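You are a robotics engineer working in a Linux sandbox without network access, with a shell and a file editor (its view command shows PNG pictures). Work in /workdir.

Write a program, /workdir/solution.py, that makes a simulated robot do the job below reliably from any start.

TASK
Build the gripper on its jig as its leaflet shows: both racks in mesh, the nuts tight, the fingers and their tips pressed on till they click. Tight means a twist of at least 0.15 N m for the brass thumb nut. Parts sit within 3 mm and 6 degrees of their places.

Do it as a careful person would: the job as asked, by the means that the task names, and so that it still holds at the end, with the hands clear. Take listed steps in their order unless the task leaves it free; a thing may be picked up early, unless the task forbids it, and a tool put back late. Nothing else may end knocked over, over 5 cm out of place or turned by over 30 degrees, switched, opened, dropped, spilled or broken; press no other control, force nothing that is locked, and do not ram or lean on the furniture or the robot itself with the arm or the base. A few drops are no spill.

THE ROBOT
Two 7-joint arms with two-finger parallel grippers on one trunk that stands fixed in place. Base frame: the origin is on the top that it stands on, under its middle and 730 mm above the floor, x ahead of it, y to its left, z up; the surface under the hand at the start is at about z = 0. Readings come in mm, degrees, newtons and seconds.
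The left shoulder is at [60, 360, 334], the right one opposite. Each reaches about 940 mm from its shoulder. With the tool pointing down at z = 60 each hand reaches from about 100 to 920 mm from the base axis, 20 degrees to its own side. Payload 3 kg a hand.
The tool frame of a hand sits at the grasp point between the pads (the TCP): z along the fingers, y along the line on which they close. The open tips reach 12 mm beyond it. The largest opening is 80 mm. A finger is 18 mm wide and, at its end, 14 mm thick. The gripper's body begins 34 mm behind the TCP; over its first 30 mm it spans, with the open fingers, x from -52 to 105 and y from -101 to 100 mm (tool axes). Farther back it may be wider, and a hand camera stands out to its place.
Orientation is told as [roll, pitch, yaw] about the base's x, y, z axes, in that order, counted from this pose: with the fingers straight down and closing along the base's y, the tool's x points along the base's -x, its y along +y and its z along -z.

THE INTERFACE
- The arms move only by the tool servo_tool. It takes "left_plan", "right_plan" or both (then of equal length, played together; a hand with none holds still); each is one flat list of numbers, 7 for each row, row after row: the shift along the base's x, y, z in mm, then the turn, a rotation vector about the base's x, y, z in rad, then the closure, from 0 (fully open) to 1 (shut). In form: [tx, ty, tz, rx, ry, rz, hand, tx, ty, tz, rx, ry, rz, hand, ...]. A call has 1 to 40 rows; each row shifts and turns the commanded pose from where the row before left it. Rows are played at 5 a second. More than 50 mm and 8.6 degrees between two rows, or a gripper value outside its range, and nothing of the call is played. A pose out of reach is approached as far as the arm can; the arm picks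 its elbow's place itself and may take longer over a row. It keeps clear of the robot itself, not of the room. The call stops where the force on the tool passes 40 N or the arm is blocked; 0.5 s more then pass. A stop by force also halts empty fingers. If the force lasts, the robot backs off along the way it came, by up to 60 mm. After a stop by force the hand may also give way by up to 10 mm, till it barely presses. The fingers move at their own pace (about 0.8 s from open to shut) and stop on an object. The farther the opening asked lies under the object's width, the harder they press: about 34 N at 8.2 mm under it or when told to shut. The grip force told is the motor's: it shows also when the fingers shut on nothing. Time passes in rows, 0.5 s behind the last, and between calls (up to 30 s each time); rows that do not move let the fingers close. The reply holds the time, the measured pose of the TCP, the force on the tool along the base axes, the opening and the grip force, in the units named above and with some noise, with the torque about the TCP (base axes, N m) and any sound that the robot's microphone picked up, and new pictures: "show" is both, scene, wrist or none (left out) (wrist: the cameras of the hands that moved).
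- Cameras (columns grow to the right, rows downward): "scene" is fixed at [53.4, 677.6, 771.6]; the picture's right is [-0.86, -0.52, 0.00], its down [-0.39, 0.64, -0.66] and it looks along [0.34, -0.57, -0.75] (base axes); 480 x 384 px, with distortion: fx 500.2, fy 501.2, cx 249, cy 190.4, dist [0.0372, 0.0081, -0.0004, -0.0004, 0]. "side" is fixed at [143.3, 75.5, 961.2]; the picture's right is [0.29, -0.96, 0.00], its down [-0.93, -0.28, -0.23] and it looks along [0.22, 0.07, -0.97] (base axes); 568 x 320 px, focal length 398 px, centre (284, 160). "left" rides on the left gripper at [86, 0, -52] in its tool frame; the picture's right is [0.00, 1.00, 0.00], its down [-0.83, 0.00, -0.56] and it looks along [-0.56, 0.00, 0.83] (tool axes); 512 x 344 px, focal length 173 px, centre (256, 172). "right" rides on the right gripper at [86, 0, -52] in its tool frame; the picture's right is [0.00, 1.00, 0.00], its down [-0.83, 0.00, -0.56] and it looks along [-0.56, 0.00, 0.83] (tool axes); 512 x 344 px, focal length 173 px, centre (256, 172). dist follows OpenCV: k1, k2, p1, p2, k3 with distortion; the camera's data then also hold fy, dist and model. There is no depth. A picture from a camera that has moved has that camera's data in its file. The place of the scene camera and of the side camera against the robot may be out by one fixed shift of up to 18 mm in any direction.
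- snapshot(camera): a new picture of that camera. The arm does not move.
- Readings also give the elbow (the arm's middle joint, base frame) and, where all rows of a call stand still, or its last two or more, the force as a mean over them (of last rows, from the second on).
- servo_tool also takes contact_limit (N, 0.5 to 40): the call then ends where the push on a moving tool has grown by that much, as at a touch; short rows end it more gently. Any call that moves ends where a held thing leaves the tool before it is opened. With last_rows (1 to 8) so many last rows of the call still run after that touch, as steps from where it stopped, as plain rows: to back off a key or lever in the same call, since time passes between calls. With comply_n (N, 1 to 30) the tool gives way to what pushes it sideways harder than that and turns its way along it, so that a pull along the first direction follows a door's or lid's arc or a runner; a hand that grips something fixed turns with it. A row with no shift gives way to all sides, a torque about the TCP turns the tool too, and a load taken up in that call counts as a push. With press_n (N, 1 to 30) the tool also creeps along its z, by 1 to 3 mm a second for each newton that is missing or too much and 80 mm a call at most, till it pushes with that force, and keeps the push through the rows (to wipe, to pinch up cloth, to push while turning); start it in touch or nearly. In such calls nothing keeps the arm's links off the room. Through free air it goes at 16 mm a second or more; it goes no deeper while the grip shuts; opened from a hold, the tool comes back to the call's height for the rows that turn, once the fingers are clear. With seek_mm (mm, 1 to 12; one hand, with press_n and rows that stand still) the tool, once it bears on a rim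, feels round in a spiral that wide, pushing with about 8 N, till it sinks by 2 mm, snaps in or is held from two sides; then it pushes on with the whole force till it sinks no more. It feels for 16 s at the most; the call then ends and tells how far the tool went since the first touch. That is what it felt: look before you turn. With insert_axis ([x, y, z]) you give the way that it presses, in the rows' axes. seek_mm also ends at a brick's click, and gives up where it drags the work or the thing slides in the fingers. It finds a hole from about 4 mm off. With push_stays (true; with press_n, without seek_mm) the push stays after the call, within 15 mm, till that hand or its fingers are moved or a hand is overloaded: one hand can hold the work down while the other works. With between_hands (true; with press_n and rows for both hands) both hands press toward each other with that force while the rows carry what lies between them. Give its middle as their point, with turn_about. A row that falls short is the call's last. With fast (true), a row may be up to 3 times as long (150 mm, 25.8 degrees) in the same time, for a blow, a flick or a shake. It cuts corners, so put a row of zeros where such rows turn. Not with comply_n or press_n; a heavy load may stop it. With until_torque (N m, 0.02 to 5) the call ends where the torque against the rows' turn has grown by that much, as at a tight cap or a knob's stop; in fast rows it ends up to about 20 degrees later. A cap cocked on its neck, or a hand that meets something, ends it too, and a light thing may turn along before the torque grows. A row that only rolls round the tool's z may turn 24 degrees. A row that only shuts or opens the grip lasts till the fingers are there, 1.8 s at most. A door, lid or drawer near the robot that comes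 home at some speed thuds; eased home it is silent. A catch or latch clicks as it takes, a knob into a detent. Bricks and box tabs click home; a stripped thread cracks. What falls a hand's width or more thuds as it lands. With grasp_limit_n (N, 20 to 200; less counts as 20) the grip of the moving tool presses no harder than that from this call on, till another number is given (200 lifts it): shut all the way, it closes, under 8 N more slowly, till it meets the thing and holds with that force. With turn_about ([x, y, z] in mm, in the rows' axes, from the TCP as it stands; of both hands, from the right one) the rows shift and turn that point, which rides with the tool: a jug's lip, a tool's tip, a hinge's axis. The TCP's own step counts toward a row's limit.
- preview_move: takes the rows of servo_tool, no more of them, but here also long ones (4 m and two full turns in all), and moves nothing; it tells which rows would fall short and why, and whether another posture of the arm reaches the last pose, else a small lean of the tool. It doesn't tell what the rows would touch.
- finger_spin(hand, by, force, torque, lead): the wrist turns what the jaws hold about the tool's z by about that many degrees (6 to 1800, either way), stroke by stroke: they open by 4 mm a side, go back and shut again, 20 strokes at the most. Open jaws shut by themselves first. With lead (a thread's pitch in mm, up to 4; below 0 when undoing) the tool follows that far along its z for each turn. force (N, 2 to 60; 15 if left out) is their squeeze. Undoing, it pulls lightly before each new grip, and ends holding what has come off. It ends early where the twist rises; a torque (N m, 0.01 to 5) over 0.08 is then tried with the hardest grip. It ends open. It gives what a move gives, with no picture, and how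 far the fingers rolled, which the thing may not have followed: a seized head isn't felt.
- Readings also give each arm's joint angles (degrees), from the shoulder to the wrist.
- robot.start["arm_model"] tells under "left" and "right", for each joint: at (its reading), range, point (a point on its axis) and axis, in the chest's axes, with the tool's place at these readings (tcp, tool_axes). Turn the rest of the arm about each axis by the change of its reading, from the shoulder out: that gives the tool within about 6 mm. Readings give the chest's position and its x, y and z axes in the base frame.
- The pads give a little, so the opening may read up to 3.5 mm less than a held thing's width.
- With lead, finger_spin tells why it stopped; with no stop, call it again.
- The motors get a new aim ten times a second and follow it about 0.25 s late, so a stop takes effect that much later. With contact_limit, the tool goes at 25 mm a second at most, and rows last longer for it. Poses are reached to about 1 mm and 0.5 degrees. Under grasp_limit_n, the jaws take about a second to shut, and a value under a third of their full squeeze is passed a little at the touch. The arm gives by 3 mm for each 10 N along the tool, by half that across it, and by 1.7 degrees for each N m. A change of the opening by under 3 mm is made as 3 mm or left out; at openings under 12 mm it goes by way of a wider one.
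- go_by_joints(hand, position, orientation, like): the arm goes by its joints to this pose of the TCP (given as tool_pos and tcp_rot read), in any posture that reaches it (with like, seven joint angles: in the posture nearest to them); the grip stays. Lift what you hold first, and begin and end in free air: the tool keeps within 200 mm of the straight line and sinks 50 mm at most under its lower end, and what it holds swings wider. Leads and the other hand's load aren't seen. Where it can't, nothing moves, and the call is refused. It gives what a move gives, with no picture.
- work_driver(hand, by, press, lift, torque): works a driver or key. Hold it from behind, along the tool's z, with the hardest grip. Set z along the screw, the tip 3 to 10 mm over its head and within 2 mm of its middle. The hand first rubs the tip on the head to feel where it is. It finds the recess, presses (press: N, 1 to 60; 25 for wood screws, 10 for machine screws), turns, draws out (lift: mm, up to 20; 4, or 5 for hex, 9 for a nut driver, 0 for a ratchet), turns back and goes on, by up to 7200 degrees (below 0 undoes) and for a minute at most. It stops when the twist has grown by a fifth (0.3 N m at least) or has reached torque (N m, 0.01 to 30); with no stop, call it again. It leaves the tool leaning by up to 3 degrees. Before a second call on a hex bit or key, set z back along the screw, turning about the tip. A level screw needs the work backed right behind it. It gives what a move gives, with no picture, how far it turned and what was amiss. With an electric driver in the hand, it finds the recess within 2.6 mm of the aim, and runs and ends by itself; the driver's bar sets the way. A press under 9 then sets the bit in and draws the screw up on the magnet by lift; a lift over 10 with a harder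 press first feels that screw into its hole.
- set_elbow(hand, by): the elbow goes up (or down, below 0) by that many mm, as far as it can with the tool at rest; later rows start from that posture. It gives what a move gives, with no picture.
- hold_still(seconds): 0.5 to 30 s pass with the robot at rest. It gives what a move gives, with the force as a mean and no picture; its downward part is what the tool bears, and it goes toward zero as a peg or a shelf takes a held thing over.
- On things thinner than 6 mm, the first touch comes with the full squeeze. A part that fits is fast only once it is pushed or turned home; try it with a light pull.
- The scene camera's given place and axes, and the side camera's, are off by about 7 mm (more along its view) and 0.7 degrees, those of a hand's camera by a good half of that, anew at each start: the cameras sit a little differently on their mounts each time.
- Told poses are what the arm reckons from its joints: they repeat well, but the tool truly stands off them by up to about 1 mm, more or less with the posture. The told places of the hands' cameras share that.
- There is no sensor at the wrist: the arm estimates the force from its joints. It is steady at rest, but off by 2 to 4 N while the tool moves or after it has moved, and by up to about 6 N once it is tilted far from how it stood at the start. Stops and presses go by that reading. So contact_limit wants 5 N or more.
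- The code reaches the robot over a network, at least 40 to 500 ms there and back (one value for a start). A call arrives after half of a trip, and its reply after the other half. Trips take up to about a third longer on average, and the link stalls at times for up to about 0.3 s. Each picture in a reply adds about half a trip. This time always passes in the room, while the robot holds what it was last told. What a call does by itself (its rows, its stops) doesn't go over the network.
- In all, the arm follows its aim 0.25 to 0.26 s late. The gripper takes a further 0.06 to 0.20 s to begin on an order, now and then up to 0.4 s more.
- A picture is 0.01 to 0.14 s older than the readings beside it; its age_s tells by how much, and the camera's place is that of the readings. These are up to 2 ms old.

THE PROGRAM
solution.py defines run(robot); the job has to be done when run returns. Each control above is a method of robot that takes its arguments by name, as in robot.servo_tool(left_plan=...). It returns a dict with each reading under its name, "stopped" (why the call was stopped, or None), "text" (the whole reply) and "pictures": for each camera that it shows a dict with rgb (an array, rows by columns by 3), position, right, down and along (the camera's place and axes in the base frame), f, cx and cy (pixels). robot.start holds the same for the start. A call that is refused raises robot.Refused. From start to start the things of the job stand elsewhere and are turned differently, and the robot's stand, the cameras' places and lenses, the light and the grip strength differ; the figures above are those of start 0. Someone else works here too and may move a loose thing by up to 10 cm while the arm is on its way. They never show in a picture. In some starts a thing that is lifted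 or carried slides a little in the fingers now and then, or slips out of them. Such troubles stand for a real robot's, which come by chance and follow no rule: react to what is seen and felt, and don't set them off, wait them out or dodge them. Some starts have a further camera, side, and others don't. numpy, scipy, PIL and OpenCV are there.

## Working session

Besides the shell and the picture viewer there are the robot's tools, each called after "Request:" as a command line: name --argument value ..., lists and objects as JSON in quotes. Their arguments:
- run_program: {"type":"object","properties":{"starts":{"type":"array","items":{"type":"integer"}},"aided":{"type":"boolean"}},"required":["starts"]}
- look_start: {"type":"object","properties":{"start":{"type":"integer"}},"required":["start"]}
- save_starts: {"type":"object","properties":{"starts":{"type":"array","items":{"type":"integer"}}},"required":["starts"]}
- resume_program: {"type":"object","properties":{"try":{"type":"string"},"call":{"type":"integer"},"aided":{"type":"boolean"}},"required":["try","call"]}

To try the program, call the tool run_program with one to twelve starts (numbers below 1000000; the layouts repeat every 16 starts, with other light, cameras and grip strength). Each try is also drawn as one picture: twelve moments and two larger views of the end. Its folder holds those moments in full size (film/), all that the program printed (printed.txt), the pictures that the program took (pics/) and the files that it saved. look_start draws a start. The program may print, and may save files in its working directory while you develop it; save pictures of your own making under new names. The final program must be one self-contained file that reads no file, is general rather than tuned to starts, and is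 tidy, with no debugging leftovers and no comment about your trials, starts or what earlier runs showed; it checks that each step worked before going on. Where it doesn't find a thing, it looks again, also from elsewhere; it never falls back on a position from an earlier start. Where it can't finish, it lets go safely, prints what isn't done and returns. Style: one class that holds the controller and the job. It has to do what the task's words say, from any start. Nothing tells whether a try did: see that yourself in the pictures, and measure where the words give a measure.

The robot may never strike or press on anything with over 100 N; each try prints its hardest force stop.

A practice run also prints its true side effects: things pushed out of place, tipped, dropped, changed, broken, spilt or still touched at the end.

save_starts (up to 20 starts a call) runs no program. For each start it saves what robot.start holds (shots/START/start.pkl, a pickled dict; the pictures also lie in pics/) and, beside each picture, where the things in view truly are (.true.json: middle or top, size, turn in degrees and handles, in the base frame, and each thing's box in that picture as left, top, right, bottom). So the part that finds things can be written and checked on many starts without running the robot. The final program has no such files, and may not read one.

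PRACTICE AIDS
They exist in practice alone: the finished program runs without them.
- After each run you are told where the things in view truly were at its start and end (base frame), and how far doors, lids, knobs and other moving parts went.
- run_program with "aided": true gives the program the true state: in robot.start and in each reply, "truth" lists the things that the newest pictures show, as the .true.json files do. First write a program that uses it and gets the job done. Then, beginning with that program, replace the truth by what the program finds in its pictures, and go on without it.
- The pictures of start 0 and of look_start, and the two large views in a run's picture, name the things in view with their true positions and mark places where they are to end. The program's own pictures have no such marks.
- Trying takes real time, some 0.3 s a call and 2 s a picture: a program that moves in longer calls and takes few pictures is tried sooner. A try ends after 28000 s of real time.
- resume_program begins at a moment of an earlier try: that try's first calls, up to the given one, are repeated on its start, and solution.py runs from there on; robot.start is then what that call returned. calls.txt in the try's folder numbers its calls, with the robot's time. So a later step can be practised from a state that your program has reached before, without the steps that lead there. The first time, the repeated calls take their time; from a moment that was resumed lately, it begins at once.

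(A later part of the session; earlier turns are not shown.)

```bash
cd /workdir/dev; cat e_motion.py
```

```text
# ---------------------------------------------------------------- the controller and the job

PARKED = {'left': shift(330, 640, 380) @ turn(EZ, 30) @ DOWN, 'right': shift(350, -520, 380) @ turn(EZ, -30) @ DOWN}
SURVEY = [(430, 520, 0, 25), (430, 320, 0, 25), (430, 120, 0, 25), (430, -80, 0, 25),
          (200, -110, 0, 34), (220, 100, 0, 34), (250, 300, 0, 34), (220, 500, 20, 34)]
UNSEEN = body([box(0, 900, -800, 900, 0, 70), box(545, 900, -800, 900, 0, 140), box(600, 900, -800, 900, 0, 265)], 2000)
GAP, RELEASE = 9, 7
TIGHT, STROKE = 0.15, 274


class Trouble(Exception):
    """A step didn't work."""


class GripperBuilder:
    """Builds the gripper on its jig, part by part."""

    def __init__(self, robot):
        self.robot, self.reading = robot, robot.start
        chest = np.array(robot.start['chest position'], float)
        self.arms = {hand: make_arm(robot.start['arm_model'][hand], chest) for hand in SIDES}
        self.lens = inverse(self.tool('left')) @ told_place(robot.start['pictures']['left'])
        self.hand, self.aim, self.closure = 'left', self.tool('left'), 0.0
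        self.mounts, self.jig_as_seen, self.remarks, self.trail = {}, {}, [], []
        self.steps = make_steps()
        self.loose = [SimpleNamespace(kind=kind, body=kind.body, pose=None, studied=False, doubts=0,
                                      demerits=np.zeros((2, 1, len(kind.grips.tools)))) for _, kind, _, _ in self.steps]
        self.built, self.held, self.lost_at, self.clicked, self.searches = {}, None, None, False, 0
        self.ground, self.mat = np.zeros(MAP_SIZE, np.float32), np.zeros(MAP_SIZE, bool)
        draw(self.ground, UNSEEN, np.eye(4), 4)

    # ------------------------------------------------------------ readings and plain moves

    def tool(self, hand=None):
        hand = hand or self.hand
        turned = Rotation.from_euler('xyz', self.reading[hand + '_tcp_rot'], degrees=True).as_matrix()
        return pose(self.reading[hand + '_tool_pos'], turned) @ DOWN

    def opening(self):
        return self.reading[self.hand + '_gripper_width']

    def play(self, path, rest=0, **options):
        """Plays the poses as rows, then `rest` still ones. Returns why the arm stopped early, or None."""
        path = list(path) + [path[-1] if len(path) else self.aim] * rest
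        for i in range(0, len(path), 40):
            rows = plan_rows(self.aim, path[i:i + 40], self.closure)
            self.reading = self.robot.servo_tool(**{self.hand + '_plan': rows}, **options)
            self.aim = self.tool() if self.reading['stopped'] or 'press_n' in options else path[i:i + 40][-1]
            self.clicked |= 'snap' in self.reading['text'] or 'click' in self.reading['text']
            if self.held and self.opening() < self.held.opening - 4:
                part, self.held = self.held.part, None
                self.lose(part, self.aim[:3, 3])
                raise Trouble('the %s slipped out of the fingers' % part.kind.name)
            if self.reading['stopped']:
                return self.reading['stopped']
        return None

    def lose(self, part, point):
        """Notes that a part has to be looked for, and round which point of the bench."""
        part.pose, part.doubts, self.lost_at = None, part.doubts + 1, point * [1, 1, 0]

    def move(self, goal, step=20):
        if self.play(line(self.aim, goal, step, step / 5), 2):
            raise Trouble('the arm was stopped on its way')

    def settle(self, goal):
        """Brings the tool's reading onto the goal by aiming past it."""
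        for _ in range(4):
            error = difference(self.tool(), goal)
            if np.linalg.norm(error[:2]) < 0.25 and np.degrees(np.linalg.norm(error[3:])) < 0.3:
                return
            self.move(nudged(self.aim, error), 10)

    def lower(self, depth, step=1.5, limit=6):
        """Goes straight down. Tells whether something was touched."""
        return depth > 0 and bool(self.play(line(self.aim, raised(self.aim, -depth), step), contact_limit=limit))

    def set_opening(self, width):
        self.closure = float(np.clip(1 - width / 80, 0, 1))
        self.play([], 2)

    def in_reach(self, path):
        path = path[::-1][::len(path) // 40 + 1][::-1]
        try:
            reply = self.robot.preview_move(**{self.hand + '_plan': plan_rows(self.aim, path, self.closure)})
        except self.robot.Refused:
            return False
        return 'fall short' not in reply['text']

    def things(self, *without):
        """All that stands on the bench, as (body, pose)."""
        return [(t.body, t.pose) for t in [*self.built.values(), *self.loose]
                if t.pose is not None and all(t is not other for other in without)]

    def heights(self, *without):
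        heights = self.ground.copy()
        for b, p in self.things(*without):
            draw(heights, b, p, 1)
        return heights

    def with_margin(self, heights):
        """An empty hand keeps over the height of the parts everywhere, since someone may have moved one."""
        return heights if self.held else np.maximum(heights, 55)

    def riders(self, opening=None):
        """Points on what the hand holds and on the hand, while it goes over to that opening; in tool axes."""
        points = hand_points(*np.unique(np.linspace(self.opening(), opening or self.opening(), 3).round()))
        if not self.held:
            return points
        b = self.held.part.body
        return np.r_[points, apply(self.held.pose, np.r_[b.points, b.hull])]

    def routes(self, goal, points):
        """Ways to the goal, as their corners: up, across at a height that clears the bench, and down."""
        arm, start = self.arms[self.hand], self.aim
        relief = make_relief(self.with_margin(self.heights()))
        now, (end,) = np.radians(self.reading[self.hand + '_joint angles']), postures(arm, goal[None])[0]
        count = int(max(np.abs(end - now).max() / 0.1, np.linalg.norm(goal[:3, 3] - start[:3, 3]) / 12)) + 2
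        shares = np.linspace(0, 1, count)[:, None]
        seeds = now + shares * (end - now)
        arc = forward(arm, seeds)[2]
        first, last = difference(arc[0], start), difference(arc[-1], goal)
        arc = np.array([nudged(p, (1 - s) * first + s * last) for p, s in zip(arc, shares)])
        chord = start[:3, 3] + shares * (goal[:3, 3] - start[:3, 3])
        for bow, bulge in ((0, 0), (1, 0), (1, 70), (0, 150)):
            swing = arc.copy()
            swing[:, :2, 3] = chord[:, :2] + bow * (arc[:, :2, 3] - chord[:, :2])
            swing[:, 0, 3] += bulge * 4 * shares[:, 0] * (1 - shares[:, 0])
            swing[:, 2, 3] = chord[:, 2]
            joints, reached = solve(arm, swing, seeds, 12)
            room = np.minimum(clearance(relief.wide, swing, points) - (24 if self.held else 14),
                              wrist_clearance(relief.wrist, arm, joints) - 10)
            swing[:, 2, 3] = upper_hull(chord[:, 2] - np.minimum(room, 0))
            joints, reached = solve(arm, swing, joints, 12)
            if reached[1:].all() and swing[:, 2, 3].max() < 480 and joints[:, 3].max() < max(np.radians(170), now[3] + 0.02):
                yield [swing[0], *swing[::-1][:-1:3][::-1], goal]

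    def travel(self, goal, onward=(), opening=None):
        """Goes to the goal clear of all on the bench, if it and the poses onward are in reach. Tells whether it went.
        The fingers go to the opening once they are clear."""
        for corners in self.routes(goal, self.riders(opening)):
            if self.in_reach([*corners, *onward]):
                if opening and abs(opening - self.opening()) > 2 and corners[0][2, 3] > self.aim[2, 3] + 1:
                    self.move(corners[0])
                self.closure = 1 - opening / 80 if opening else self.closure
                self.trail = self.trail[-12:] + corners[:-1]
                steps = [(20, 6)] + [(40, 8)] * (len(corners) - 2) + [(15, 4)]
                if self.play([p for a, b, step in zip([self.aim] + corners, corners, steps) for p in line(a, b, *step)], 2):
                    raise Trouble('the arm was stopped on its way')
                return True
        return False

    def use(self, hand):
        """Parks the hand at work if it is another, and makes sure that the new one's camera is known."""
        if hand != self.hand:
            self.park()
            self.hand, self.aim, self.closure, self.trail = hand, self.tool(hand), 0.0, []
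        if hand not in self.mounts and self.built:
            self.calibrate()

    def free_arm(self):
        """Goes back the way it came for as long as the arm has no way to its parking place."""
        while self.trail and not any(map(self.in_reach, self.routes(PARKED[self.hand], self.riders()))):
            self.move(self.trail.pop())

    def park(self):
        self.free_arm()
        if not self.travel(PARKED[self.hand], opening=None if self.held else 80):
            raise Trouble('no way to park the %s arm' % self.hand)

    # ------------------------------------------------------------ looking

    def look(self):
        picture = self.robot.snapshot(camera=self.hand)['pictures'][self.hand]
        view = make_view(picture, self.mounts.get(self.hand, np.eye(4)), self.tool(), self.opening())
        if self.held:
            view.hiders.append((self.held.part.body, view.tool @ self.held.pose))
        return view

    def vantages(self, hand, relief, point, bearing, slant, distance):
        """Tool poses, best first, from which the camera sees the point at about that bearing, slant and distance."""
        tools, costs = [], []
        for yaw, lean, farther, off in product(range(0, 360, 20), (-20, 0, 20, 40), (0, 45, 100), (0, -25, 25)):
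            ray = apply(turn(EZ, bearing + off) @ turn(EY, slant), -EZ)
            turned = turn(EZ, bearing + yaw) @ turn(EY, lean) @ DOWN
            right, down, along = ray @ (turned @ self.lens)[:3, :3]
            if abs(right) < 0.8 * along and -0.7 * along < down < (0.4 - abs(right)) * along:
                tools.append(pose(point - (distance + farther) * ray - apply(turned, self.lens[:3, 3]), turned[:3, :3]))
                costs.append(farther / 60 + abs(off) / 50 + abs(lean) / 60 + abs(right) + 0.5 * max(-down - 0.2, 0))
        tools = np.array(tools)
        costs = np.array(costs) + crowding(relief, raised(tools, -15), 80, 15) * 2
        tools, costs = tools[costs < np.inf], costs[costs < np.inf]
        costs += 3 * awkwardness(self.arms[hand], relief, tools, 0)
        return [tools[i] for i in np.argsort(costs)[:4] if costs[i] < np.inf]

    def look_at(self, point, wishes):
        """Pictures of the point from each (bearing, slant, distance) that the arm can get to, one by one."""
        relief = make_relief(self.heights())
        for wish in wishes:
            if any(self.travel(tool, [raised(tool, 50)], 80) for tool in self.vantages(self.hand, relief, point, *wish)):
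                yield self.look()

    def assembly(self):
        return [(t.body, inverse(self.built['jig'].pose) @ t.pose) for t in self.built.values()]

    def move_assembly(self, jig):
        change = jig @ np.linalg.inv(self.built['jig'].pose)
        for thing in self.built.values():
            thing.pose = change @ thing.pose

    def calibrate(self):
        """Finds how the camera truly sits on the hand, from pictures of the jig taken all round it."""
        jig = self.built['jig'].pose
        wishes = [(180, 10, 210), (250, 40, 170), (310, 25, 150), (180, 45, 150), (110, 40, 170), (50, 25, 150)]
        views = list(self.look_at(apply(jig, (0, 0, 40)), wishes))
        fits = [fit_mount(self.assembly(), jig, views, shift(0, 0, z)) for z in (0, -10, 10) if len(views) > 2]
        jig, mount, agreed = max(fits, key=lambda fit: fit[2], default=(None, None, 0))
        if agreed < 0.4:
            raise Trouble("the %s hand's pictures don't show the jig as expected" % self.hand)
        self.mounts[self.hand], self.jig_as_seen[self.hand] = mount, jig
        self.move_assembly(jig)

    def sweep(self, offset, height):
        """Pictures of the whole bench from above."""
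        views = []
        for x, y, yaw, lean in SURVEY:
            turned = turn(EZ, yaw) @ turn(EY, lean) @ DOWN
            eye = np.array([x + offset[0], y + offset[1], height])
            if self.travel(pose(eye - apply(turned, self.lens[:3, 3]), turned[:3, :3]), opening=4):
                views.append(self.look())
        return views

    def survey(self):
        """Finds the jig, the leaflet's stand and the parts, and maps the bench."""
        self.hand, self.aim = 'right', self.tool('right')
        self.use('left')
        views = []
        for offset, height in (((0, 0), 280), ((-30, 70), 330)):
            views += self.sweep(offset, height)
            if not self.built:
                self.find_jig(views)
            if self.built:
                self.use('left')
                for view in views:
                    view.camera = view.told @ self.mounts['left']
                volume = self.bench_volume(views)
                self.find_parts(volume, views)
                if all(part.pose is not None for part in self.loose):
                    break
        if not self.built:
            raise Trouble("the jig wasn't found")
        self.map_bench(volume, views)

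    def find_jig(self, views):
        places = search(make_volume(views, (150, -300), (600, 600)), make_template(JIG, np.eye(4)), 'any', 180, 3)
        fits = [(score, *fit_pose(JIG.alone, p, views, stiffness([8, 8, 1, 0.3, 0.3, 5]), sway=2)) for score, p in places]
        score, p, _ = max(fits, key=lambda fit: fit[0] + fit[2], default=(0, None, 0))
        if score > 0.7:
            self.built['jig'] = SimpleNamespace(body=JIG, pose=p)

    def bench_volume(self, views):
        x, y = self.built['jig'].pose[:2, 3]
        return make_volume(views, (0, max(y - 450, -780)), (x + 230, min(y + 370, 940)))

    def find_parts(self, volume, views, fallen=False):
        """Gives a place to the loose parts that have none, where the pictures show one of their kind."""
        found, jig = [], self.built['jig'].pose[:3, 3]
        for kind in {part.kind.name: part.kind for part in self.loose if part.pose is None}.values():
            rests = list(kind.rests if fallen else kind.rests[:1])
            for score, p in likely_poses(volume, kind, rests + [raised(rests[0], BLOCK_HEIGHT)] * (kind.name == 'cover'), 5):
                p, agreed = fit_lying(kind, p, views, (2.5, 2, 1.5), sway=1)
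                if agreed > 0.4 and score + agreed > 1.05 and p[1, 3] > jig[1] - 345:
                    found.append((score + agreed, kind, p))
        for _, kind, p in sorted(found, key=lambda one: -one[0]):
            part = next((part for part in self.loose if part.kind is kind and part.pose is None), None)
            points = apply(p, kind.body.points)
            if part and all(np.mean(depth_outside(b, apply(inverse(q), points)) < 3) < 0.3 for b, q in self.things()):
                part.pose, part.studied = p, False

    def map_bench(self, volume, views):
        """Replaces the cautious first map by what was seen. The neighbour's side is left well alone."""
        stand = find_leaflet(volume, views)
        if stand is None:
            raise Trouble("the leaflet's stand wasn't found")
        self.ground[:] = 0
        draw(self.ground, LEAFLET, stand, 1.5)
        beside = shift(*self.built['jig'].pose[:2, 3], 0)
        draw(self.ground, NEIGHBOUR, beside)
        first = np.round((volume.corner - MAP_CORNER) / CELL).astype(int)
        piece = tuple(slice(i, i + n) for i, n in zip(first, volume.spots.shape))
        known = make_relief(self.heights()).bare[piece]
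        self.ground[piece] = np.maximum(self.ground[piece], strange_heights(volume, known))
        self.mat[piece] = ((volume.filled[0] < 0.5) | (widened(known, 8) > 0)) & (volume.spots[..., 1] > beside[1, 3] - 280)

    def find_again(self):
        """Looks for the parts without a place: round where one was lost, else all over the bench, and then from near."""
        point, self.lost_at = self.lost_at, None
        missing = [part for part in self.loose if part.pose is None]
        if point is not None:
            views = list(self.look_at(point, [(180, 5, 260), (270, 30, 250), (90, 30, 250), (180, 35, 230)]))
            self.find_parts(self.bench_volume(views), views, fallen=True)
        if any(part.pose is None for part in missing):
            self.use('left')
            self.searches += 1
            views = self.sweep(apply(turn(EZ, 130 * self.searches), (0, 40, 0)), 260 + 35 * (self.searches % 3))
            self.find_parts(self.bench_volume(views), views, fallen=True)
        for part in missing:
            if part.pose is not None:
                self.tell_rest(part)

    def tell_rest(self, part):
        """Tells from near on which side a part has come to lie."""
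        middle, kind, hiders = apply(part.pose, part.body.middle), part.kind, self.things(part)
        views = list(self.look_at(middle, [(180, 45, 140), (270, 45, 140), (90, 45, 140), (0, 10, 140)]))
        if len(views) > 1:
            volume, starts = make_volume(views, middle[:2] - 90, middle[:2] + 90), [part.pose]
            starts += [p for _, p in likely_poses(volume, kind, kind.rests, 3)
                       if np.linalg.norm(apply(p, part.body.middle)[:2] - middle[:2]) < 20]
            fits = [fit_lying(kind, p, views, (5, 3, 2, 1.5), hiders) for p in starts]
            glint = 0.14 * (kind.name == 'nut')    # the edges of a nut's collar are lost in its shine
            part.pose, _ = max(fits, key=lambda fit: fit[1] + glint * (fit[0][2, 2] < -0.9))
```

```bash
cd /workdir/dev; cat a_geom.py b_parts.py d_arm.py d_kinds.py
```

```text
from contextlib import suppress
from functools import lru_cache
from itertools import chain, product
from types import SimpleNamespace

import cv2
import numpy as np
from scipy.linalg import block_diag
from scipy.ndimage import grey_dilation
from scipy.spatial import ConvexHull
from scipy.spatial.transform import Rotation

EX, EY, EZ = np.eye(3)


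# ---------------------------------------------------------------- poses (4 x 4, mm)

def pose(position=(0, 0, 0), rotation=np.eye(3)):
    result = np.eye(4)
    result[:3, :3], result[:3, 3] = rotation, position
    return result


def turn(axis, degrees):
    return pose(rotation=Rotation.from_rotvec(np.radians(degrees) * unit(axis)).as_matrix())


def shift(x, y, z):
    return pose((x, y, z))


def inverse(p):
    return pose(-p[:3, :3].T @ p[:3, 3], p[:3, :3].T)


def apply(p, points):
    return np.asarray(points, float) @ p[:3, :3].T + p[:3, 3]


def unit(v):
    v = np.asarray(v, float)
    return v / (np.linalg.norm(v, axis=-1, keepdims=True) + 1e-12)


def rotvec(matrix):
    return Rotation.from_matrix(matrix[:3, :3]).as_rotvec()


def nudged(p, step):
    """The pose shifted by step[:3] and turned about its own origin by step[3:], in outer axes."""
    return pose(p[:3, 3] + step[:3], Rotation.from_rotvec(step[3:]).as_matrix() @ p[:3, :3])


def difference(a, b):
    """The step that nudges pose a onto pose b."""
    return np.r_[b[:3, 3] - a[:3, 3], rotvec(b[:3, :3] @ a[:3, :3].T)]


# ---------------------------------------------------------------- solids

def prism(outline, z0, z1, top=None, cut=False):
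    low = np.c_[outline, np.full(len(outline), z0)].astype(float)
    high = np.c_[outline if top is None else top, np.full(len(outline), z1)].astype(float)
    edges = [(ring[i - 1], ring[i]) for ring in (low, high) for i in range(len(ring))]
    return SimpleNamespace(corners=np.r_[low, high], edges=edges + list(zip(low, high)), cut=cut, round=None)


def rectangle(x0, x1, y0, y1):
    return [(x0, y0), (x1, y0), (x1, y1), (x0, y1)]


def box(x0, x1, y0, y1, z0, z1, cut=False):
    return prism(rectangle(x0, x1, y0, y1), z0, z1, cut=cut)


def rod(x, y, radius, z0, z1, top=None, cut=False):
    top = radius if top is None else top
    angles = np.linspace(0, 2 * np.pi, 16 if radius < 15 else 40, endpoint=False)
    circle = np.c_[np.cos(angles), np.sin(angles)]
    solid = prism([x, y] + radius * circle, z0, z1, [x, y] + top * circle, cut)
    solid.edges, solid.round = [], (x, y, radius, top, z0, z1)
    return solid


def edgeless(solid):
    """The solid as a stand-in for something ragged: it takes up room, but has no edges to look for."""
    solid.edges, solid.round = [], None
    return solid


def edge_samples(solids, spacing):
    points, tangents = [], []
    for solid in solids:
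        for a, b in solid.edges:
            count = max(1, int(np.linalg.norm(b - a) / spacing + 0.3))
            points += [a + (b - a) * (i + 0.5) / count for i in range(count)]
            tangents += [unit(b - a)] * count
        if solid.round:
            x, y, r0, r1, z0, z1 = solid.round
            for radius, z in ((r0, z0), (r1, z1)):
                for a in np.linspace(0, 2 * np.pi, 4 * max(2, int(1.6 * radius / spacing + 0.4)), endpoint=False):
                    points.append([x + radius * np.cos(a), y + radius * np.sin(a), z])
                    tangents.append([-np.sin(a), np.cos(a), 0])
    return np.array(points), np.array(tangents)


def body(solids, spacing=2.0):
    """A rigid body made of convex solids, some of them cut out, with points along its creases."""
    planes = [np.unique(np.round(ConvexHull(s.corners).equations, 5), axis=0) for s in solids]
    for plane, solid in zip(planes, solids):
        plane[:, 3] -= 0.02 if solid.cut else 0.005
    corners = np.concatenate([s.corners for s in solids if not s.cut])
    b = SimpleNamespace(planes=np.concatenate(planes), first=np.cumsum([0] + [len(p) for p in planes[:-1]]),
                        cut=np.array([s.cut for s in solids]), hull=corners[ConvexHull(corners).vertices],
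                        rounds=[s.round for s in solids if s.round and not s.cut], spacing=spacing, solids=solids,
                        pieces=[(plane, s.corners) for plane, s in zip(planes, solids) if not s.cut])
    b.alone = [(b, np.eye(4))]
    b.middle = (corners.min(0) + corners.max(0)) / 2
    b.radius = np.linalg.norm(corners - b.middle, axis=1).max()
    points, tangents = edge_samples(solids, spacing)
    across = unit(np.cross(tangents, np.where(np.abs(tangents[:, 2:]) > 0.9, EX, EZ)))
    other = np.cross(tangents, across)
    filled = sum(depth_outside(b, points + 0.45 * (np.cos(a) * across + np.sin(a) * other)) < 0
                 for a in (np.arange(12) + 0.5) * np.pi / 6)
    b.crease = filled % 6 > 0
    b.points, b.tangents = points[b.crease], tangents[b.crease]
    return b


def depth_outside(b, points):
    """Roughly the signed distance of points from a body, never more than the true one."""
    each = np.maximum.reduceat(points @ b.planes[:, :3].T + b.planes[:, 3], b.first, axis=1)
    distance = each[:, ~b.cut].min(1)
    return np.maximum(distance, -each[:, b.cut].min(1)) if b.cut.any() else distance


def first_hit(b, eye, rays):
    """How far along each ray (as a multiple of it) the body begins; inf where it is missed."""
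    slope = rays @ b.planes[:, :3].T
    slope[np.abs(slope) < 1e-9] = 1e-9
    t = -(b.planes[:, :3] @ eye + b.planes[:, 3]) / slope
    enter = np.maximum.reduceat(np.where(slope < 0, t, 0), b.first, axis=1)
    leave = np.minimum.reduceat(np.where(slope > 0, t, np.inf), b.first, axis=1)
    hit = enter[:, ~b.cut]
    for k in np.flatnonzero(b.cut):
        hit = np.where((hit >= enter[:, k, None]) & (hit < leave[:, k, None]), leave[:, k, None], hit)
    return np.where(hit < leave[:, ~b.cut], hit, np.inf).min(1)


def outline_of_rounds(b, eye):
    points, tangents = [np.zeros((0, 3))], [np.zeros((0, 3))]
    for x, y, r0, r1, z0, z1 in b.rounds:
        offset = eye[:2] - [x, y]
        count = int((z1 - z0) / b.spacing)
        reach = (r0 + (r1 - r0) * (eye[2] - z0) / (z1 - z0)) / (np.linalg.norm(offset) + 1e-9)
        if count and abs(reach) < 0.9:
            along = (np.arange(count)[:, None] + 0.5) / count
            for side in (-1, 1):
                a = np.arctan2(offset[1], offset[0]) + side * np.arccos(reach)
                low, high = (np.array([x + r * np.cos(a), y + r * np.sin(a), z]) for r, z in ((r0, z0), (r1, z1)))
                points.append(low + along * (high - low))
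                tangents.append(np.tile(unit(high - low), (count, 1)))
    return np.concatenate(points), np.concatenate(tangents)


# ---------------------------------------------------------------- the robot's and the bench's shapes (mm)

SIDES = {'left': 1, 'right': -1}
DOWN = pose(rotation=np.diag([-1.0, 1, -1]))
FINGER_BOXES = [((-9, 0, -6), (9, 14.5, 12)), ((-10.5, 4, -16), (10.5, 21, -6)), ((-10.5, 4, -36), (10.5, 27, -16))]
HAND_BOXES = [((-27, -103, -50), (27, 103, -32.5)), ((-53, -103, -128), (35, 103, -43)),
              ((69, -18, -85), (101, 18, -49)), ((35, -12, -128), (106, 12, -58))]
WRIST_RADIUS, SKIM = 62, 1.4
JAW = body([box(-10, 10, -0.5, 16, -7, 13),
            prism(rectangle(-11.5, 11.5, 10, 30), -24, -6, rectangle(-10.5, 10.5, 5, 18)),
            box(-11.5, 11.5, 4, 30, -40, -22)], 50)
PALM = body([box(-30, 30, -110, 110, -90, -32)], 200)
FOOT = np.array([(-90, -70), (60, -97), (110, -55), (132, 0), (110, 55), (60, 97), (-90, 70)])
TRUNK = body([rod(10, 0, 52, 0, 62), box(-110, 74, -29, 29, 85, 130), rod(5, 0, 24, 130, 700)]
             + [solid for y in (-360, 360) for solid in (rod(60, y, 72, 0, 400), prism(FOOT + [0, y], 0, 25))], 500)
LEAFLET = body([prism(rectangle(0, 193, -210, 210), 0, 262, rectangle(183, 193, -210, 210))], 12)
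NEIGHBOUR = body([box(-500, 500, -900, -440, 0, 110), box(150, 500, -900, -430, 0, 265)], 2000)
BLOCK_HEIGHT = 12
CELL, MAP_CORNER, MAP_SIZE = 2.0, np.array([-200.0, -800]), (560, 880)

JIG = body([box(-70, 70, -55, 55, 0, 7.8), rod(0, 0, 44.3, 7.8, 26), rod(0, 0, 13.05, 20, 26, cut=True)]
           + [rod(0, y, 2.85, 26, 90.5) for y in (-33, 33)]
           + [rod(x, y, 4, 7.8, 8.2) for x in (-59.5, 59.5) for y in (-44.5, 44.5)], 3)


# ---------------------------------------------------------------- the parts, each with its origin at its foot

PITCH = 2 * np.pi
BOTH = (-1, 1)
MOTOR = body([rod(0, 0, 12, 0, 24.8), rod(0, 0, 12.45, 24.8, 39.3), rod(0, 0, 3, 39.3, 62.5)])
HOUSING = body([box(-23.3, 23.3, -40.2, 40.2, 0, 35), rod(0, 0, 13.2, 0, 35, cut=True)]
               + [rod(0, 33 * s, 3.43, 0, 35, cut=True) for s in BOTH], 2.5)
GUIDE = body([box(-57.9, 57.9, -23.5, 23.5, 0, 4), box(-9, 9, -40.5, 40.5, 0, 4), rod(0, 0, 3.5, 0, 4, cut=True)]
             + [solid for s in BOTH for solid in (box(-57.9, 57.9, *sorted((19.7 * s, 23.5 * s)), 4, 13.4),
                                                  box(*sorted((15 * s, 57.9 * s)), -7.6, 7.6, 4, 13.4),
                                                  rod(0, 33 * s, 7.75, 4, 14), rod(0, 33 * s, 3.46, 0, 14, cut=True))], 3)
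PINION = body([edgeless(rod(0, 0, 10.5, 0, 9.3)), rod(0, 0, 7.05, 9, 23.6), rod(0, 0, 3.2, 9, 23.6, cut=True)], 1.6)
RACK = body([box(-28.3, 28.3, -5.5, 1.35, 0, 9.5), box(-26.4, -14.3, -5.45, 2.7, 9.5, 30.4),
             prism(rectangle(-26.4, -14.3, -5.45, 2.7), 30.4, 31.7, rectangle(-25.2, -15.5, -4.25, 1.5))]
            + [prism(np.array([(-2.2, 1.35), (-0.8, 5.5), (0.8, 5.5), (2.2, 1.35)]) + [i * PITCH, 0], 4, 5.7) for i in range(-3, 5)])
COVER = body([box(-57.9, 57.9, -23.45, 23.45, 0, 6), box(-9, 9, -40.8, 40.8, 0, 6), rod(0, 0, 7.7, 0, 6, cut=True)]
             + [solid for s in BOTH for solid in (box(*sorted((4.4 * s, 52.75 * s)), *sorted((10.5 * s, 19.5 * s)), 0, 6, True),
                                                  rod(0, 33 * s, 3.25, 0, 6, cut=True))], 3)
NUT = body([rod(0, 0, 7, 0, 3.3), rod(0, 0, 9.85, 3.3, 15.9), rod(0, 0, 3.25, 0, 15.9, cut=True)], 1.6)
FINGER = body([box(-9, 9, -24.8, 7.4, 0, 15.9), box(-8.55, -0.55, -24, -5.9, 15.9, 61.3), box(-6.3, 6.3, -4.3, 4.3, 0, 13, True)])
TIP = body([box(-6.7, 6.7, -12.1, 12.1, 0.2, 21.7), box(-4.35, 4.35, -9.35, 9.35, 0, 17, True)], 1.6)


# ---------------------------------------------------------------- the arm

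def make_arm(model, chest):
    axes = np.array(model['axis'], float)
    limits = np.radians(model['range'])
    return SimpleNamespace(at=np.radians(model['at']), low=limits[:, 0], high=limits[:, 1], axes=unit(axes),
                           points=np.array(model['point']) + chest,
                           tool=pose(np.array(model['tcp']) + chest, np.array(model['tool_axes']).T))


def forward(arm, joints):
    """For rows of joint angles: a point on each joint's axis, the axes, and the tool's pose."""
    chain = np.tile(np.eye(4), (len(joints), 1, 1))
    points, axes = np.zeros((2, len(joints), 7, 3))
    for i, (point, axis) in enumerate(zip(arm.points, arm.axes)):
        points[:, i], axes[:, i] = chain[:, :3, :3] @ point + chain[:, :3, 3], chain[:, :3, :3] @ axis
        angle = (joints[:, i] - arm.at[i])[:, None, None]
        cross = np.cross(np.eye(3), axis)
        link = np.tile(np.eye(4), (len(joints), 1, 1))
        link[:, :3, :3] += np.sin(angle) * cross + (1 - np.cos(angle)) * (cross @ cross)
        link[:, :3, 3] = point - link[:, :3, :3] @ point
        chain = chain @ link
    return points, axes, chain @ arm.tool


def solve(arm, goals, joints, rounds=25):
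    """Joint angles near the given ones that reach the goals, and whether they do."""
    joints, margin = np.array(joints, float), np.radians(4)
    for _ in range(rounds + 1):
        points, axes, tools = forward(arm, joints)
        twist = Rotation.from_matrix(goals[:, :3, :3] @ tools[:, :3, :3].transpose(0, 2, 1)).as_rotvec()
        error = np.c_[(goals[:, :3, 3] - tools[:, :3, 3]) / 300, twist]
        size = np.linalg.norm(error, axis=1, keepdims=True)
        if size.max() < 1e-3:
            break
        jacobian = np.concatenate([np.cross(axes, tools[:, None, :3, 3] - points) / 300, axes], axis=2)
        solver = jacobian @ np.linalg.inv(jacobian.transpose(0, 2, 1) @ jacobian + 2e-3 * np.eye(6))
        relax = -0.15 * joints * [0, 0, 1, 0, 0.3, 0, 0] * np.minimum(size * 10, 1)
        error = error * np.minimum(1, 0.5 / (size + 1e-9)) - np.einsum('nij,ni->nj', jacobian, relax)
        joints = np.clip(joints + relax + np.einsum('nij,nj->ni', solver, error), arm.low + margin, arm.high - margin)
    return joints, size[:, 0] < 0.01


def postures(arm, goals):
    """The plain elbow-up posture for each goal, and whether it reaches it."""
    wrist = goals[:, :3, 3] - 200 * goals[:, :3, 2] - arm.points[0]
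    joints = np.tile(np.radians([0, 15, 0, 120, 0, 45, 0]), (len(goals), 1))
    bearing, (x, y, z) = np.arctan2(wrist[:, 1], wrist[:, 0]), goals[:, :3, 2].T
    ahead, aside = x * np.cos(bearing) + y * np.sin(bearing), y * np.cos(bearing) - x * np.sin(bearing)
    joints[:, [0, 4]] = np.c_[bearing, np.arctan2(aside, np.maximum(-0.7 * (ahead + z), 0.15))] * np.sign(arm.axes[0, 2])
    _, axes, tools = forward(arm, joints)
    twist = Rotation.from_matrix(goals[:, :3, :3] @ tools[:, :3, :3].transpose(0, 2, 1)).as_quat()
    middle = (arm.low[6] + arm.high[6]) / 2
    spin = 2 * np.arctan2(np.sum(twist[:, :3] * axes[:, 6], axis=1), twist[:, 3])
    joints[:, 6] = np.clip((spin - middle + np.pi) % (2 * np.pi) - np.pi + middle, arm.low[6], arm.high[6])
    return solve(arm, goals, joints, 40)


def line(a, b, step=40.0, degrees=8.0):
    """Evenly spaced poses from a (left out) to b."""
    change = difference(a, b)
    count = int(max(np.linalg.norm(change[:3]) / step, np.degrees(np.linalg.norm(change[3:])) / degrees) - 1e-6) + 1
    return [nudged(a, change * (i + 1) / count) for i in range(count)]


def raised(p, height):
    return shift(0, 0, height) @ p


def plan_rows(start, path, closure):
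    return [float(x) for a, b in zip([start] + path, path) for x in (*difference(a, b), closure)]


def box_surface(low, high, spacing):
    """Points all over the faces of a box."""
    axes = [np.linspace(a, b, int((b - a) / spacing + 0.999) + 1) for a, b in zip(low, high)]
    points = np.stack(np.meshgrid(*axes), axis=-1).reshape(-1, 3)
    return points[(np.isclose(points, low) | np.isclose(points, high)).any(1)]


@lru_cache(maxsize=None)
def hand_points(*openings):
    """Points on the two fingers at each of the openings and on the rest of the hand, in tool axes."""
    finger = np.concatenate([box_surface(*corners, 5) + [0, opening / 2, 0] for corners in FINGER_BOXES for opening in openings])
    return np.concatenate([finger, finger * [1, -1, 1]] + [box_surface(*corners, 5 if i == 0 else 8) for i, corners in enumerate(HAND_BOXES)])


# ---------------------------------------------------------------- the bench as a map of heights

def draw(heights, b, p, margin=0.0):
    """Raises the map to the top of the body, grown by the margin."""
< truncated lines 305-310 >
... = 1e-6
        spots = MAP_CORNER + CELL * (np.moveaxis(np.mgrid[i0:i1, j0:j1], 0, -1) + 0.5)
        level = (margin - planes[:, 3] + normals @ p[:3, 3] - spots @ normals[:, :2].T) / normals[:, 2]
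        top, bottom = level[..., normals[:, 2] > 0].min(-1), level[..., normals[:, 2] < 0].max(-1)
        heights[i0:i1, j0:j1] = np.maximum(heights[i0:i1, j0:j1], np.where(top >= bottom, top, 0))


def rolled(heights):
    """How high the middle of a ball as thick as the wrist has to keep over the map."""
    across = np.hypot(*np.mgrid[-7:8, -7:8]) * 5 * CELL
    ball = np.sqrt(np.maximum(WRIST_RADIUS ** 2 - across ** 2, 0))
    coarse = grey_dilation(widened(heights, 8)[2::5, 2::5], footprint=across < WRIST_RADIUS, structure=ball)
    return np.kron(coarse, np.ones((5, 5), np.float32))


@lru_cache(maxsize=None)
def trunk_maps():
    heights = np.zeros(MAP_SIZE, np.float32)
    draw(heights, TRUNK, np.eye(4), 3)
    return heights, rolled(heights)


def make_relief(heights):
    """The map with the robot's trunk, as it is and widened, and for the wrist without the trunk, which the arm avoids."""
    bare = np.maximum(heights, trunk_maps()[0])
    return SimpleNamespace(bare=bare, tight=widened(bare, 4), wide=widened(bare, 10), wrist=rolled(heights))


def headroom(heights, points):
    cells = np.clip((points[..., :2] - MAP_CORNER) * (1 / CELL), 0, np.array(heights.shape) - 1).astype(np.int32)
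    return points[..., 2] - heights[cells[..., 0], cells[..., 1]]


def clearance(heights, tools, points):
    """For each tool pose, how high the points that ride with it keep over the map."""
    return np.concatenate([headroom(heights, points @ some[:, :3, :3].transpose(0, 2, 1) + some[:, None, :3, 3]).min(1)
                           for some in np.array_split(tools, len(tools) // 200 + 1)])


def wrist_clearance(heights, arm, joints):
    points, axes, tools = forward(arm, joints)
    axes *= np.sign(arm.axes[0, 2])
    middle, aside = points[:, 5], 75 * axes[:, 5]
    balls = [tools[:, :3, 3] - depth * tools[:, :3, 2] for depth in (150, 215)] + [middle, middle + aside]
    balls += [middle - back * axes[:, 4] + share * aside for back, share in ((70, 0.9), (140, 0.6), (210, 0.2), (290, 0))]
    return headroom(heights, np.stack(balls, axis=1)).min(1)


def strain(joints):
    """How awkward each posture is: 0 when easy, 1 or more when the arm may not get there."""
    _, shoulder, swing, elbow, _, wrist, spin = np.degrees(joints).T
    return np.max([0 * elbow, (elbow - 150) / 19, (55 - elbow) / 30, (20 - wrist) / 42, (wrist - 120) / 50,
                   (np.abs(spin + 45) - 130) / 27, (np.abs(swing) - 30) / 50, (shoulder - 75) / 20], axis=0)


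def upper_hull(values):
    """The lowest row of values, bent only downward, that lies nowhere under the given ones."""
    count = len(values)
    corners = np.r_[np.c_[np.arange(count), values], [[0, values.min() - 1], [count - 1, values.min() - 1]]]
    kept = np.union1d(ConvexHull(corners).vertices, [0, count - 1])
    kept = kept[kept < count]
    return np.interp(np.arange(count), kept, values[kept])


def lowest(poses, points):
    """For each pose, the height of the lowest of the points that ride with it."""
    return (poses[..., 2, :3] @ points[ConvexHull(points).vertices].T).min(-1) + poses[..., 2, 3]


def crowding(relief, tools, opening, floor):
    """For each tool pose: 0 with plenty of room round the hand, more with little, inf if it would touch anything."""
    points, result = hand_points(opening), np.full(len(tools), np.inf)
    some = np.flatnonzero((tools[:, 2, 2] < -0.15) & (np.abs(tools[:, 2, 1]) < 0.3))
    some = some[lowest(tools[some], points) > floor + SKIM]
    for sparse in (points[::23], points):
        some = some[clearance(relief.bare, tools[some], sparse) > 0.3]
    result[some] = sum(0.7 * (clearance(heights, tools[some], points[::3]) < 0.3) for heights in (relief.tight, relief.wide))
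    return result


def awkwardness(arm, relief, tools, lift):
    """For each tool pose: how hard the arm finds it, there and `lift` mm higher; inf if it can't get there."""
    if not len(tools):
        return np.zeros(0)
    joints, reached = postures(arm, tools)
    above, also = solve(arm, raised(tools, lift), joints, 8)
    worst, room = np.maximum(strain(joints), strain(above)), wrist_clearance(relief.wrist, arm, joints)
    costs = 1.5 * worst ** 2 + ramp(room, 25, 0) + 1.2 * (wrist_clearance(trunk_maps()[1], arm, joints) < 0)
    return np.where(reached & also & (worst < 1) & (room > 0), costs, np.inf)


def lean_of(tools):
    return np.degrees(np.arccos(np.clip(-tools[..., 2, 2], -1, 1)))


# ---------------------------------------------------------------- how each part lies, is gripped and is fitted

def resting(b, down):
    """The pose in which the body lies on the bench on its side that faces `down`."""
    planes = ConvexHull(b.hull).equations
    nearness = (planes[:, :3] @ unit(down)) / -(planes[:, :3] @ b.middle + planes[:, 3])
    p = pose(rotation=Rotation.align_vectors([-EZ], [planes[nearness.argmax(), :3]])[0].as_matrix())
    return raised(p, -apply(p, b.hull)[:, 2].min())


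def make_grips(b, sites):
    """Tool poses in the body's axes that pinch it at the sites (point, closing axis, width, demerit) and touch no more."""
    tools, widths, costs = [], [], []
    for point, axis, width, demerit in sites:
        along = EX if axis[2] else -EZ
        base = pose(point, np.array([np.cross(axis, along), axis, along]).T)
        points = hand_points(round(width + 2))
        room = np.where(points[:, 2] < -30, 2.0, 0.3)
        for angle, (x, z), flip in product(np.arange(0, 360, 7.5), ((0, 0), (0, 4.5), (0, 9), (5.5, 9), (-5.5, 9)), (0, 180)):
            tool = base @ turn(EY, angle) @ turn(EZ, flip) @ shift(-x, 0, -z)
            local = apply(tool, points)
            near = np.all((local > b.hull.min(0) - 2) & (local < b.hull.max(0) + 2), axis=1)
            if np.all(depth_outside(b, local[near]) > room[near]):
                tools.append(tool), widths.append(width), costs.append(demerit + (abs(x) * 2 + z) / 30)
    return SimpleNamespace(tools=np.array(tools), widths=np.array(widths), costs=np.array(costs))


def rough_grips(kind, p):
    """Grips from above across the middle of a part that lies at p, at any angle."""
    hull, tools, widths = apply(p, kind.body.hull), [], []
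    tips = np.r_[apply(p, kind.centre)[:2], max(hull[:, 2].min() + 3, hull[:, 2].max() - 25)]
    for yaw, lean in product(range(0, 360, 10), (0, -15, 15, 30)):
        tool = raised(pose(tips) @ turn(EZ, yaw) @ turn(EY, lean) @ DOWN @ shift(0, 0, -12), abs(lean) / 6)
        across = apply(inverse(tool), hull)[:, 1]
        tools.append(inverse(p) @ tool @ shift(0, (across.min() + across.max()) / 2, 0)), widths.append(np.ptp(across))
    return SimpleNamespace(tools=np.array(tools), widths=np.array(widths), costs=np.array(widths) / 20)


def make_plan(hand, twin, grips, index, twins=(), spots=(), rough=False):
    """Which hand takes a part by which grip, and then fits it as one of the twins or sets it down at one of the spots."""
    return SimpleNamespace(hand=hand, twin=twin, grip=grips.tools[index], width=grips.widths[index],
                           twins=twins, spots=spots, rough=rough)


def make_kind(name, b, colour, folds, downs, sites, entry, play=(0.5, 0.5, 0.1, 0.1, 0.1, 0.5), lean=23, press=0,
              coloured=None, shell=None):
    """A kind of part. It looks the same after 1/folds of a turn. It is fitted over `entry` mm by a tool that leans
    by `lean` degrees at most, is pressed home with `press` newtons, and then has that play (mm, degrees)."""
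    grips = make_grips(b, sites)
    grips.final = lean_of(grips.tools) < lean
    cloud = np.random.default_rng(0).uniform(b.hull.min(0), b.hull.max(0), (9000, 3))
    return SimpleNamespace(name=name, body=b, colour=colour, folds=folds, entry=entry, press=press, coloured=coloured,
                           centre=cloud[depth_outside(b, cloud) < 0].mean(0),
                           play=np.r_[play[:5], play[5] if folds <= 2 else 0.01],
                           twins=np.array([turn(EZ, 360 * i / folds) for i in range(folds)]),
                           rests=np.array([resting(shell or b, down) for down in downs]), grips=grips)


def make_steps():
    """The leaflet's steps: the part's name, its kind, the part that it sits on, and its place on that part."""
    motor = make_kind('motor', MOTOR, 'brass', 24, [-EZ, EX], [((0, 0, 34), EY, 24.9, 0), ((0, 0, 18), EY, 24, 0.5)], 6,
                      coloured=body([rod(0, 0, 12.45, 24.8, 39.3)]))
    housing = make_kind('housing', HOUSING, 'red', 2, [-EZ, EX, EY],
                        [((0, 0, z), EX, 46.6, 0) for z in (17.5, 28)] + [((0, 0, 17.5), EZ, 35, 0.5)], 64.5)
    guide = make_kind('guide', GUIDE, 'dark', 2, [-EZ, EZ, EY],
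                      [((x, 0, 8), EY, 47, abs(x) / 60) for x in (-45, -22, 22, 45)] + [((0, 33, 8), EX, 15.5, 2)], 29.5)
    pinion = make_kind('pinion', PINION, 'brass', 10, [-EZ, EX, EZ],
                       [((0, 0, z), apply(turn(EZ, a), EY), *rest) for a in (0, 18) for z, *rest in ((19, 14.1, 0), (21.5, 14.1, 0.7), (8.5, 22.5, 2))], 17.5)
    pinion.grips.final &= pinion.grips.widths < 20
    rack = make_kind('rack', RACK, 'cream', 1, [-EZ, -EY, EY],
                     [((-20.35, -1.4, 24), EX, 12.1, 0), ((-20.35, -1.4, 24), EY, 8.15, 1)]
                     + [((-20.35, y, 27), EX, 12.1, 1.2) for y in (-3.9, 1.1)] + [((3, y, 4.75), EZ, 9.5, 2) for y in (0, -3)],
                     23.6, (2, 0.3, 0.1, 1, 0.1, 0.2))
    cover = make_kind('cover', COVER, 'grey', 2, [-EZ, EZ],
                      [((x, 0, 5), EY, 46.9, abs(x) / 60) for x in (-45, -22, 22, 45)] + [((0, 35, 5), EX, 18, 2)], 21.7)
    nut = make_kind('nut', NUT, 'brass', 24, [-EZ, EX, EZ], [((0, 0, 12), EY, 19.7, 0), ((0, 0, 8), EY, 19.7, 0.2)],
                    9.5, lean=1)
    nut.grips.final &= np.abs(nut.grips.tools[:, 0, 3]) < 1
    finger = make_kind('finger', FINGER, 'dark', 1, [EX, -EZ, -EX, -EY, EY],
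                       [((-4.55, -15, z), EY, 18.1, 0) for z in (31, 38, 45)] + [((-4.55, -15, z), EX, 8, 1) for z in (31, 45)]
                       + [((-4, -8.7, 8), EY, 32.2, 0.6), ((-2, -15, 38), EY, 18.1, 0.8), ((-3, -15, 30.6), EZ, 61.3, 2)],
                       13, (2, 0.7, 0.2, 2, 0.7, 0.7), lean=8, press=28)
    tip = make_kind('tip', TIP, 'orange', 2, [EX, EY, EZ, -EZ],
                    [((0, 0, 13), EY, 24.5, 0), ((0, 0, 13), EX, 14, 0.5), ((0, 0, 11), EZ, 22, 0.8)],
                    17, (2, 1.5, 0.3, 2, 0.7, 0.7), lean=8, press=28,
                    shell=body([box(-7.5, 7.5, -12.5, 12.5, 0, 22)]))
    tip.grips.final |= (lean_of(tip.grips.tools) < 61) & (tip.grips.tools[:, 2, 0] > 0) & (tip.grips.widths > 24)
    on_post, on_blade = shift(-20.35, -1.375, 18.7) @ turn(EZ, 180), shift(-4.55, -15, 44.3)
    return [('motor', motor, 'jig', shift(0, 0, 20)), ('housing', housing, 'jig', shift(0, 0, 26)),
            ('guide', guide, 'jig', shift(0, 0, 61)), ('pinion', pinion, 'motor', shift(0, 0, 45)),
            ('first rack', rack, 'guide', shift(-15.7, -13.6, 4)),
            ('second rack', rack, 'guide', turn(EZ, 180) @ shift(-15.7, -13.6, 4)),
            ('cover', cover, 'jig', shift(0, 0, 75)),
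            ('first nut', nut, 'jig', shift(0, 33, 81)), ('second nut', nut, 'jig', shift(0, -33, 81)),
            ('first finger', finger, 'first rack', on_post), ('second finger', finger, 'second rack', on_post),
            ('first tip', tip, 'first finger', on_blade), ('second tip', tip, 'second finger', on_blade)]


def eased(kind, places, grips):
    """Tool poses [place, grip] that set a part down. Where the hand would touch the bench, they hold the part a
    little tilted, if it then tips the rest of the way by itself."""
    exact, hull = places[:, None] @ grips, kind.body.hull - kind.centre
    tools, back = exact.copy(), -exact[..., :3, 1] * np.sign(exact[..., 2, :1])
    for angle in (7.5, 15, 22.5, 30):
        i, j = np.nonzero((lowest(tools, hand_points(30)) < SKIM + 0.5) & (exact[..., 2, 2] < 0.2))
        tilted, more, most = np.tile(np.eye(4), (3, len(i), 1, 1))
        for p, extra in ((tilted, 0), (more, 7), (most, 8)):
            p[:, :3, :3] = Rotation.from_rotvec(back[i, j] * np.radians(angle + extra)).as_matrix() @ places[i, :3, :3]
        steady = lowest(most, hull) < lowest(more, hull)
        tilted[:, :3, 3] = np.c_[(places[i] @ np.r_[kind.centre, 1])[:, :2], -lowest(tilted, hull)]
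        tools[i[steady], j[steady]] = (tilted @ shift(*-kind.centre) @ grips[j])[steady]
    return tools


def usable_grips(kind):
    """The ways in which a kind of part can lie; for each, the grips that can take it there, and that can set it down so."""
    rests = np.array([rest @ twin for rest in kind.rests for twin in (kind.twins[:1] if rest[2, 2] ** 2 > 0.99 else kind.twins)])
    return rests, *((lowest(tools, hand_points(30)) > SKIM) & (tools[..., 2, 2] < -0.15) & (np.abs(tools[..., 2, 1]) < 0.13)
                    for tools in (rests[:, None] @ kind.grips.tools, eased(kind, rests, kind.grips.tools)))


def likely_poses(volume, kind, rests, most):
    """The best few (score, pose) for a part of the kind in each of the rests."""
    for rest in rests:
        span = 360 / kind.folds if rest[2, 2] ** 2 > 0.99 else 360
        for score, place in search(volume, make_template(kind.body, rest, kind.coloured), kind.colour, span, most):
            yield score, place @ rest


def fit_seated(part, goal, views, hiders, heights=(0,)):
    """Fits a part that sits near the goal, within its play, at the best of the heights over it."""
    play = part.kind.play
    starts = [goal @ shift(x, 0, z) for x in ((0, -2.5, 2.5, -5, 5) if play[0] > 1 else (0,)) for z in heights]
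    fits = [fit_pose(part.body.alone, p, views, stiffness(play, goal[:3, :3]), (3, 2, 1.5, 1.5), hiders, 0.15) for p in starts]
    return max(fits, key=lambda fit: fit[1] - 0.01 * np.linalg.norm(fit[0][:3, 3] - goal[:3, 3]))


def fit_lying(kind, start, views, windows, hiders=(), sway=0.3):
    """Fits a part that lies on the bench. Its tilt is kept, unless it fits clearly better when propped on something."""
    spin = 0.01 if kind.folds > 2 and start[2, 2] ** 2 > 0.99 else 7
    p, agreed = fit_pose(kind.body.alone, start, views, stiffness([4, 4, 0.7, 0.05, 0.05, spin]), windows, hiders, sway)
    if 0.3 < agreed < 0.75:
        propped, better = fit_pose(kind.body.alone, p, views, stiffness([4, 4, 3, 6, 6, spin]), (4, *windows), hiders, sway)
        if better > max(agreed + 0.13, 0.65):
            return propped, better
    return p, agreed


def cheapest(costs, most):
    """The indices of the lowest few finite costs."""
    order = np.argsort(costs, axis=None, kind='stable')[:most]
    return [np.unravel_index(i, costs.shape) for i in order if costs.flat[i] < np.inf]
```

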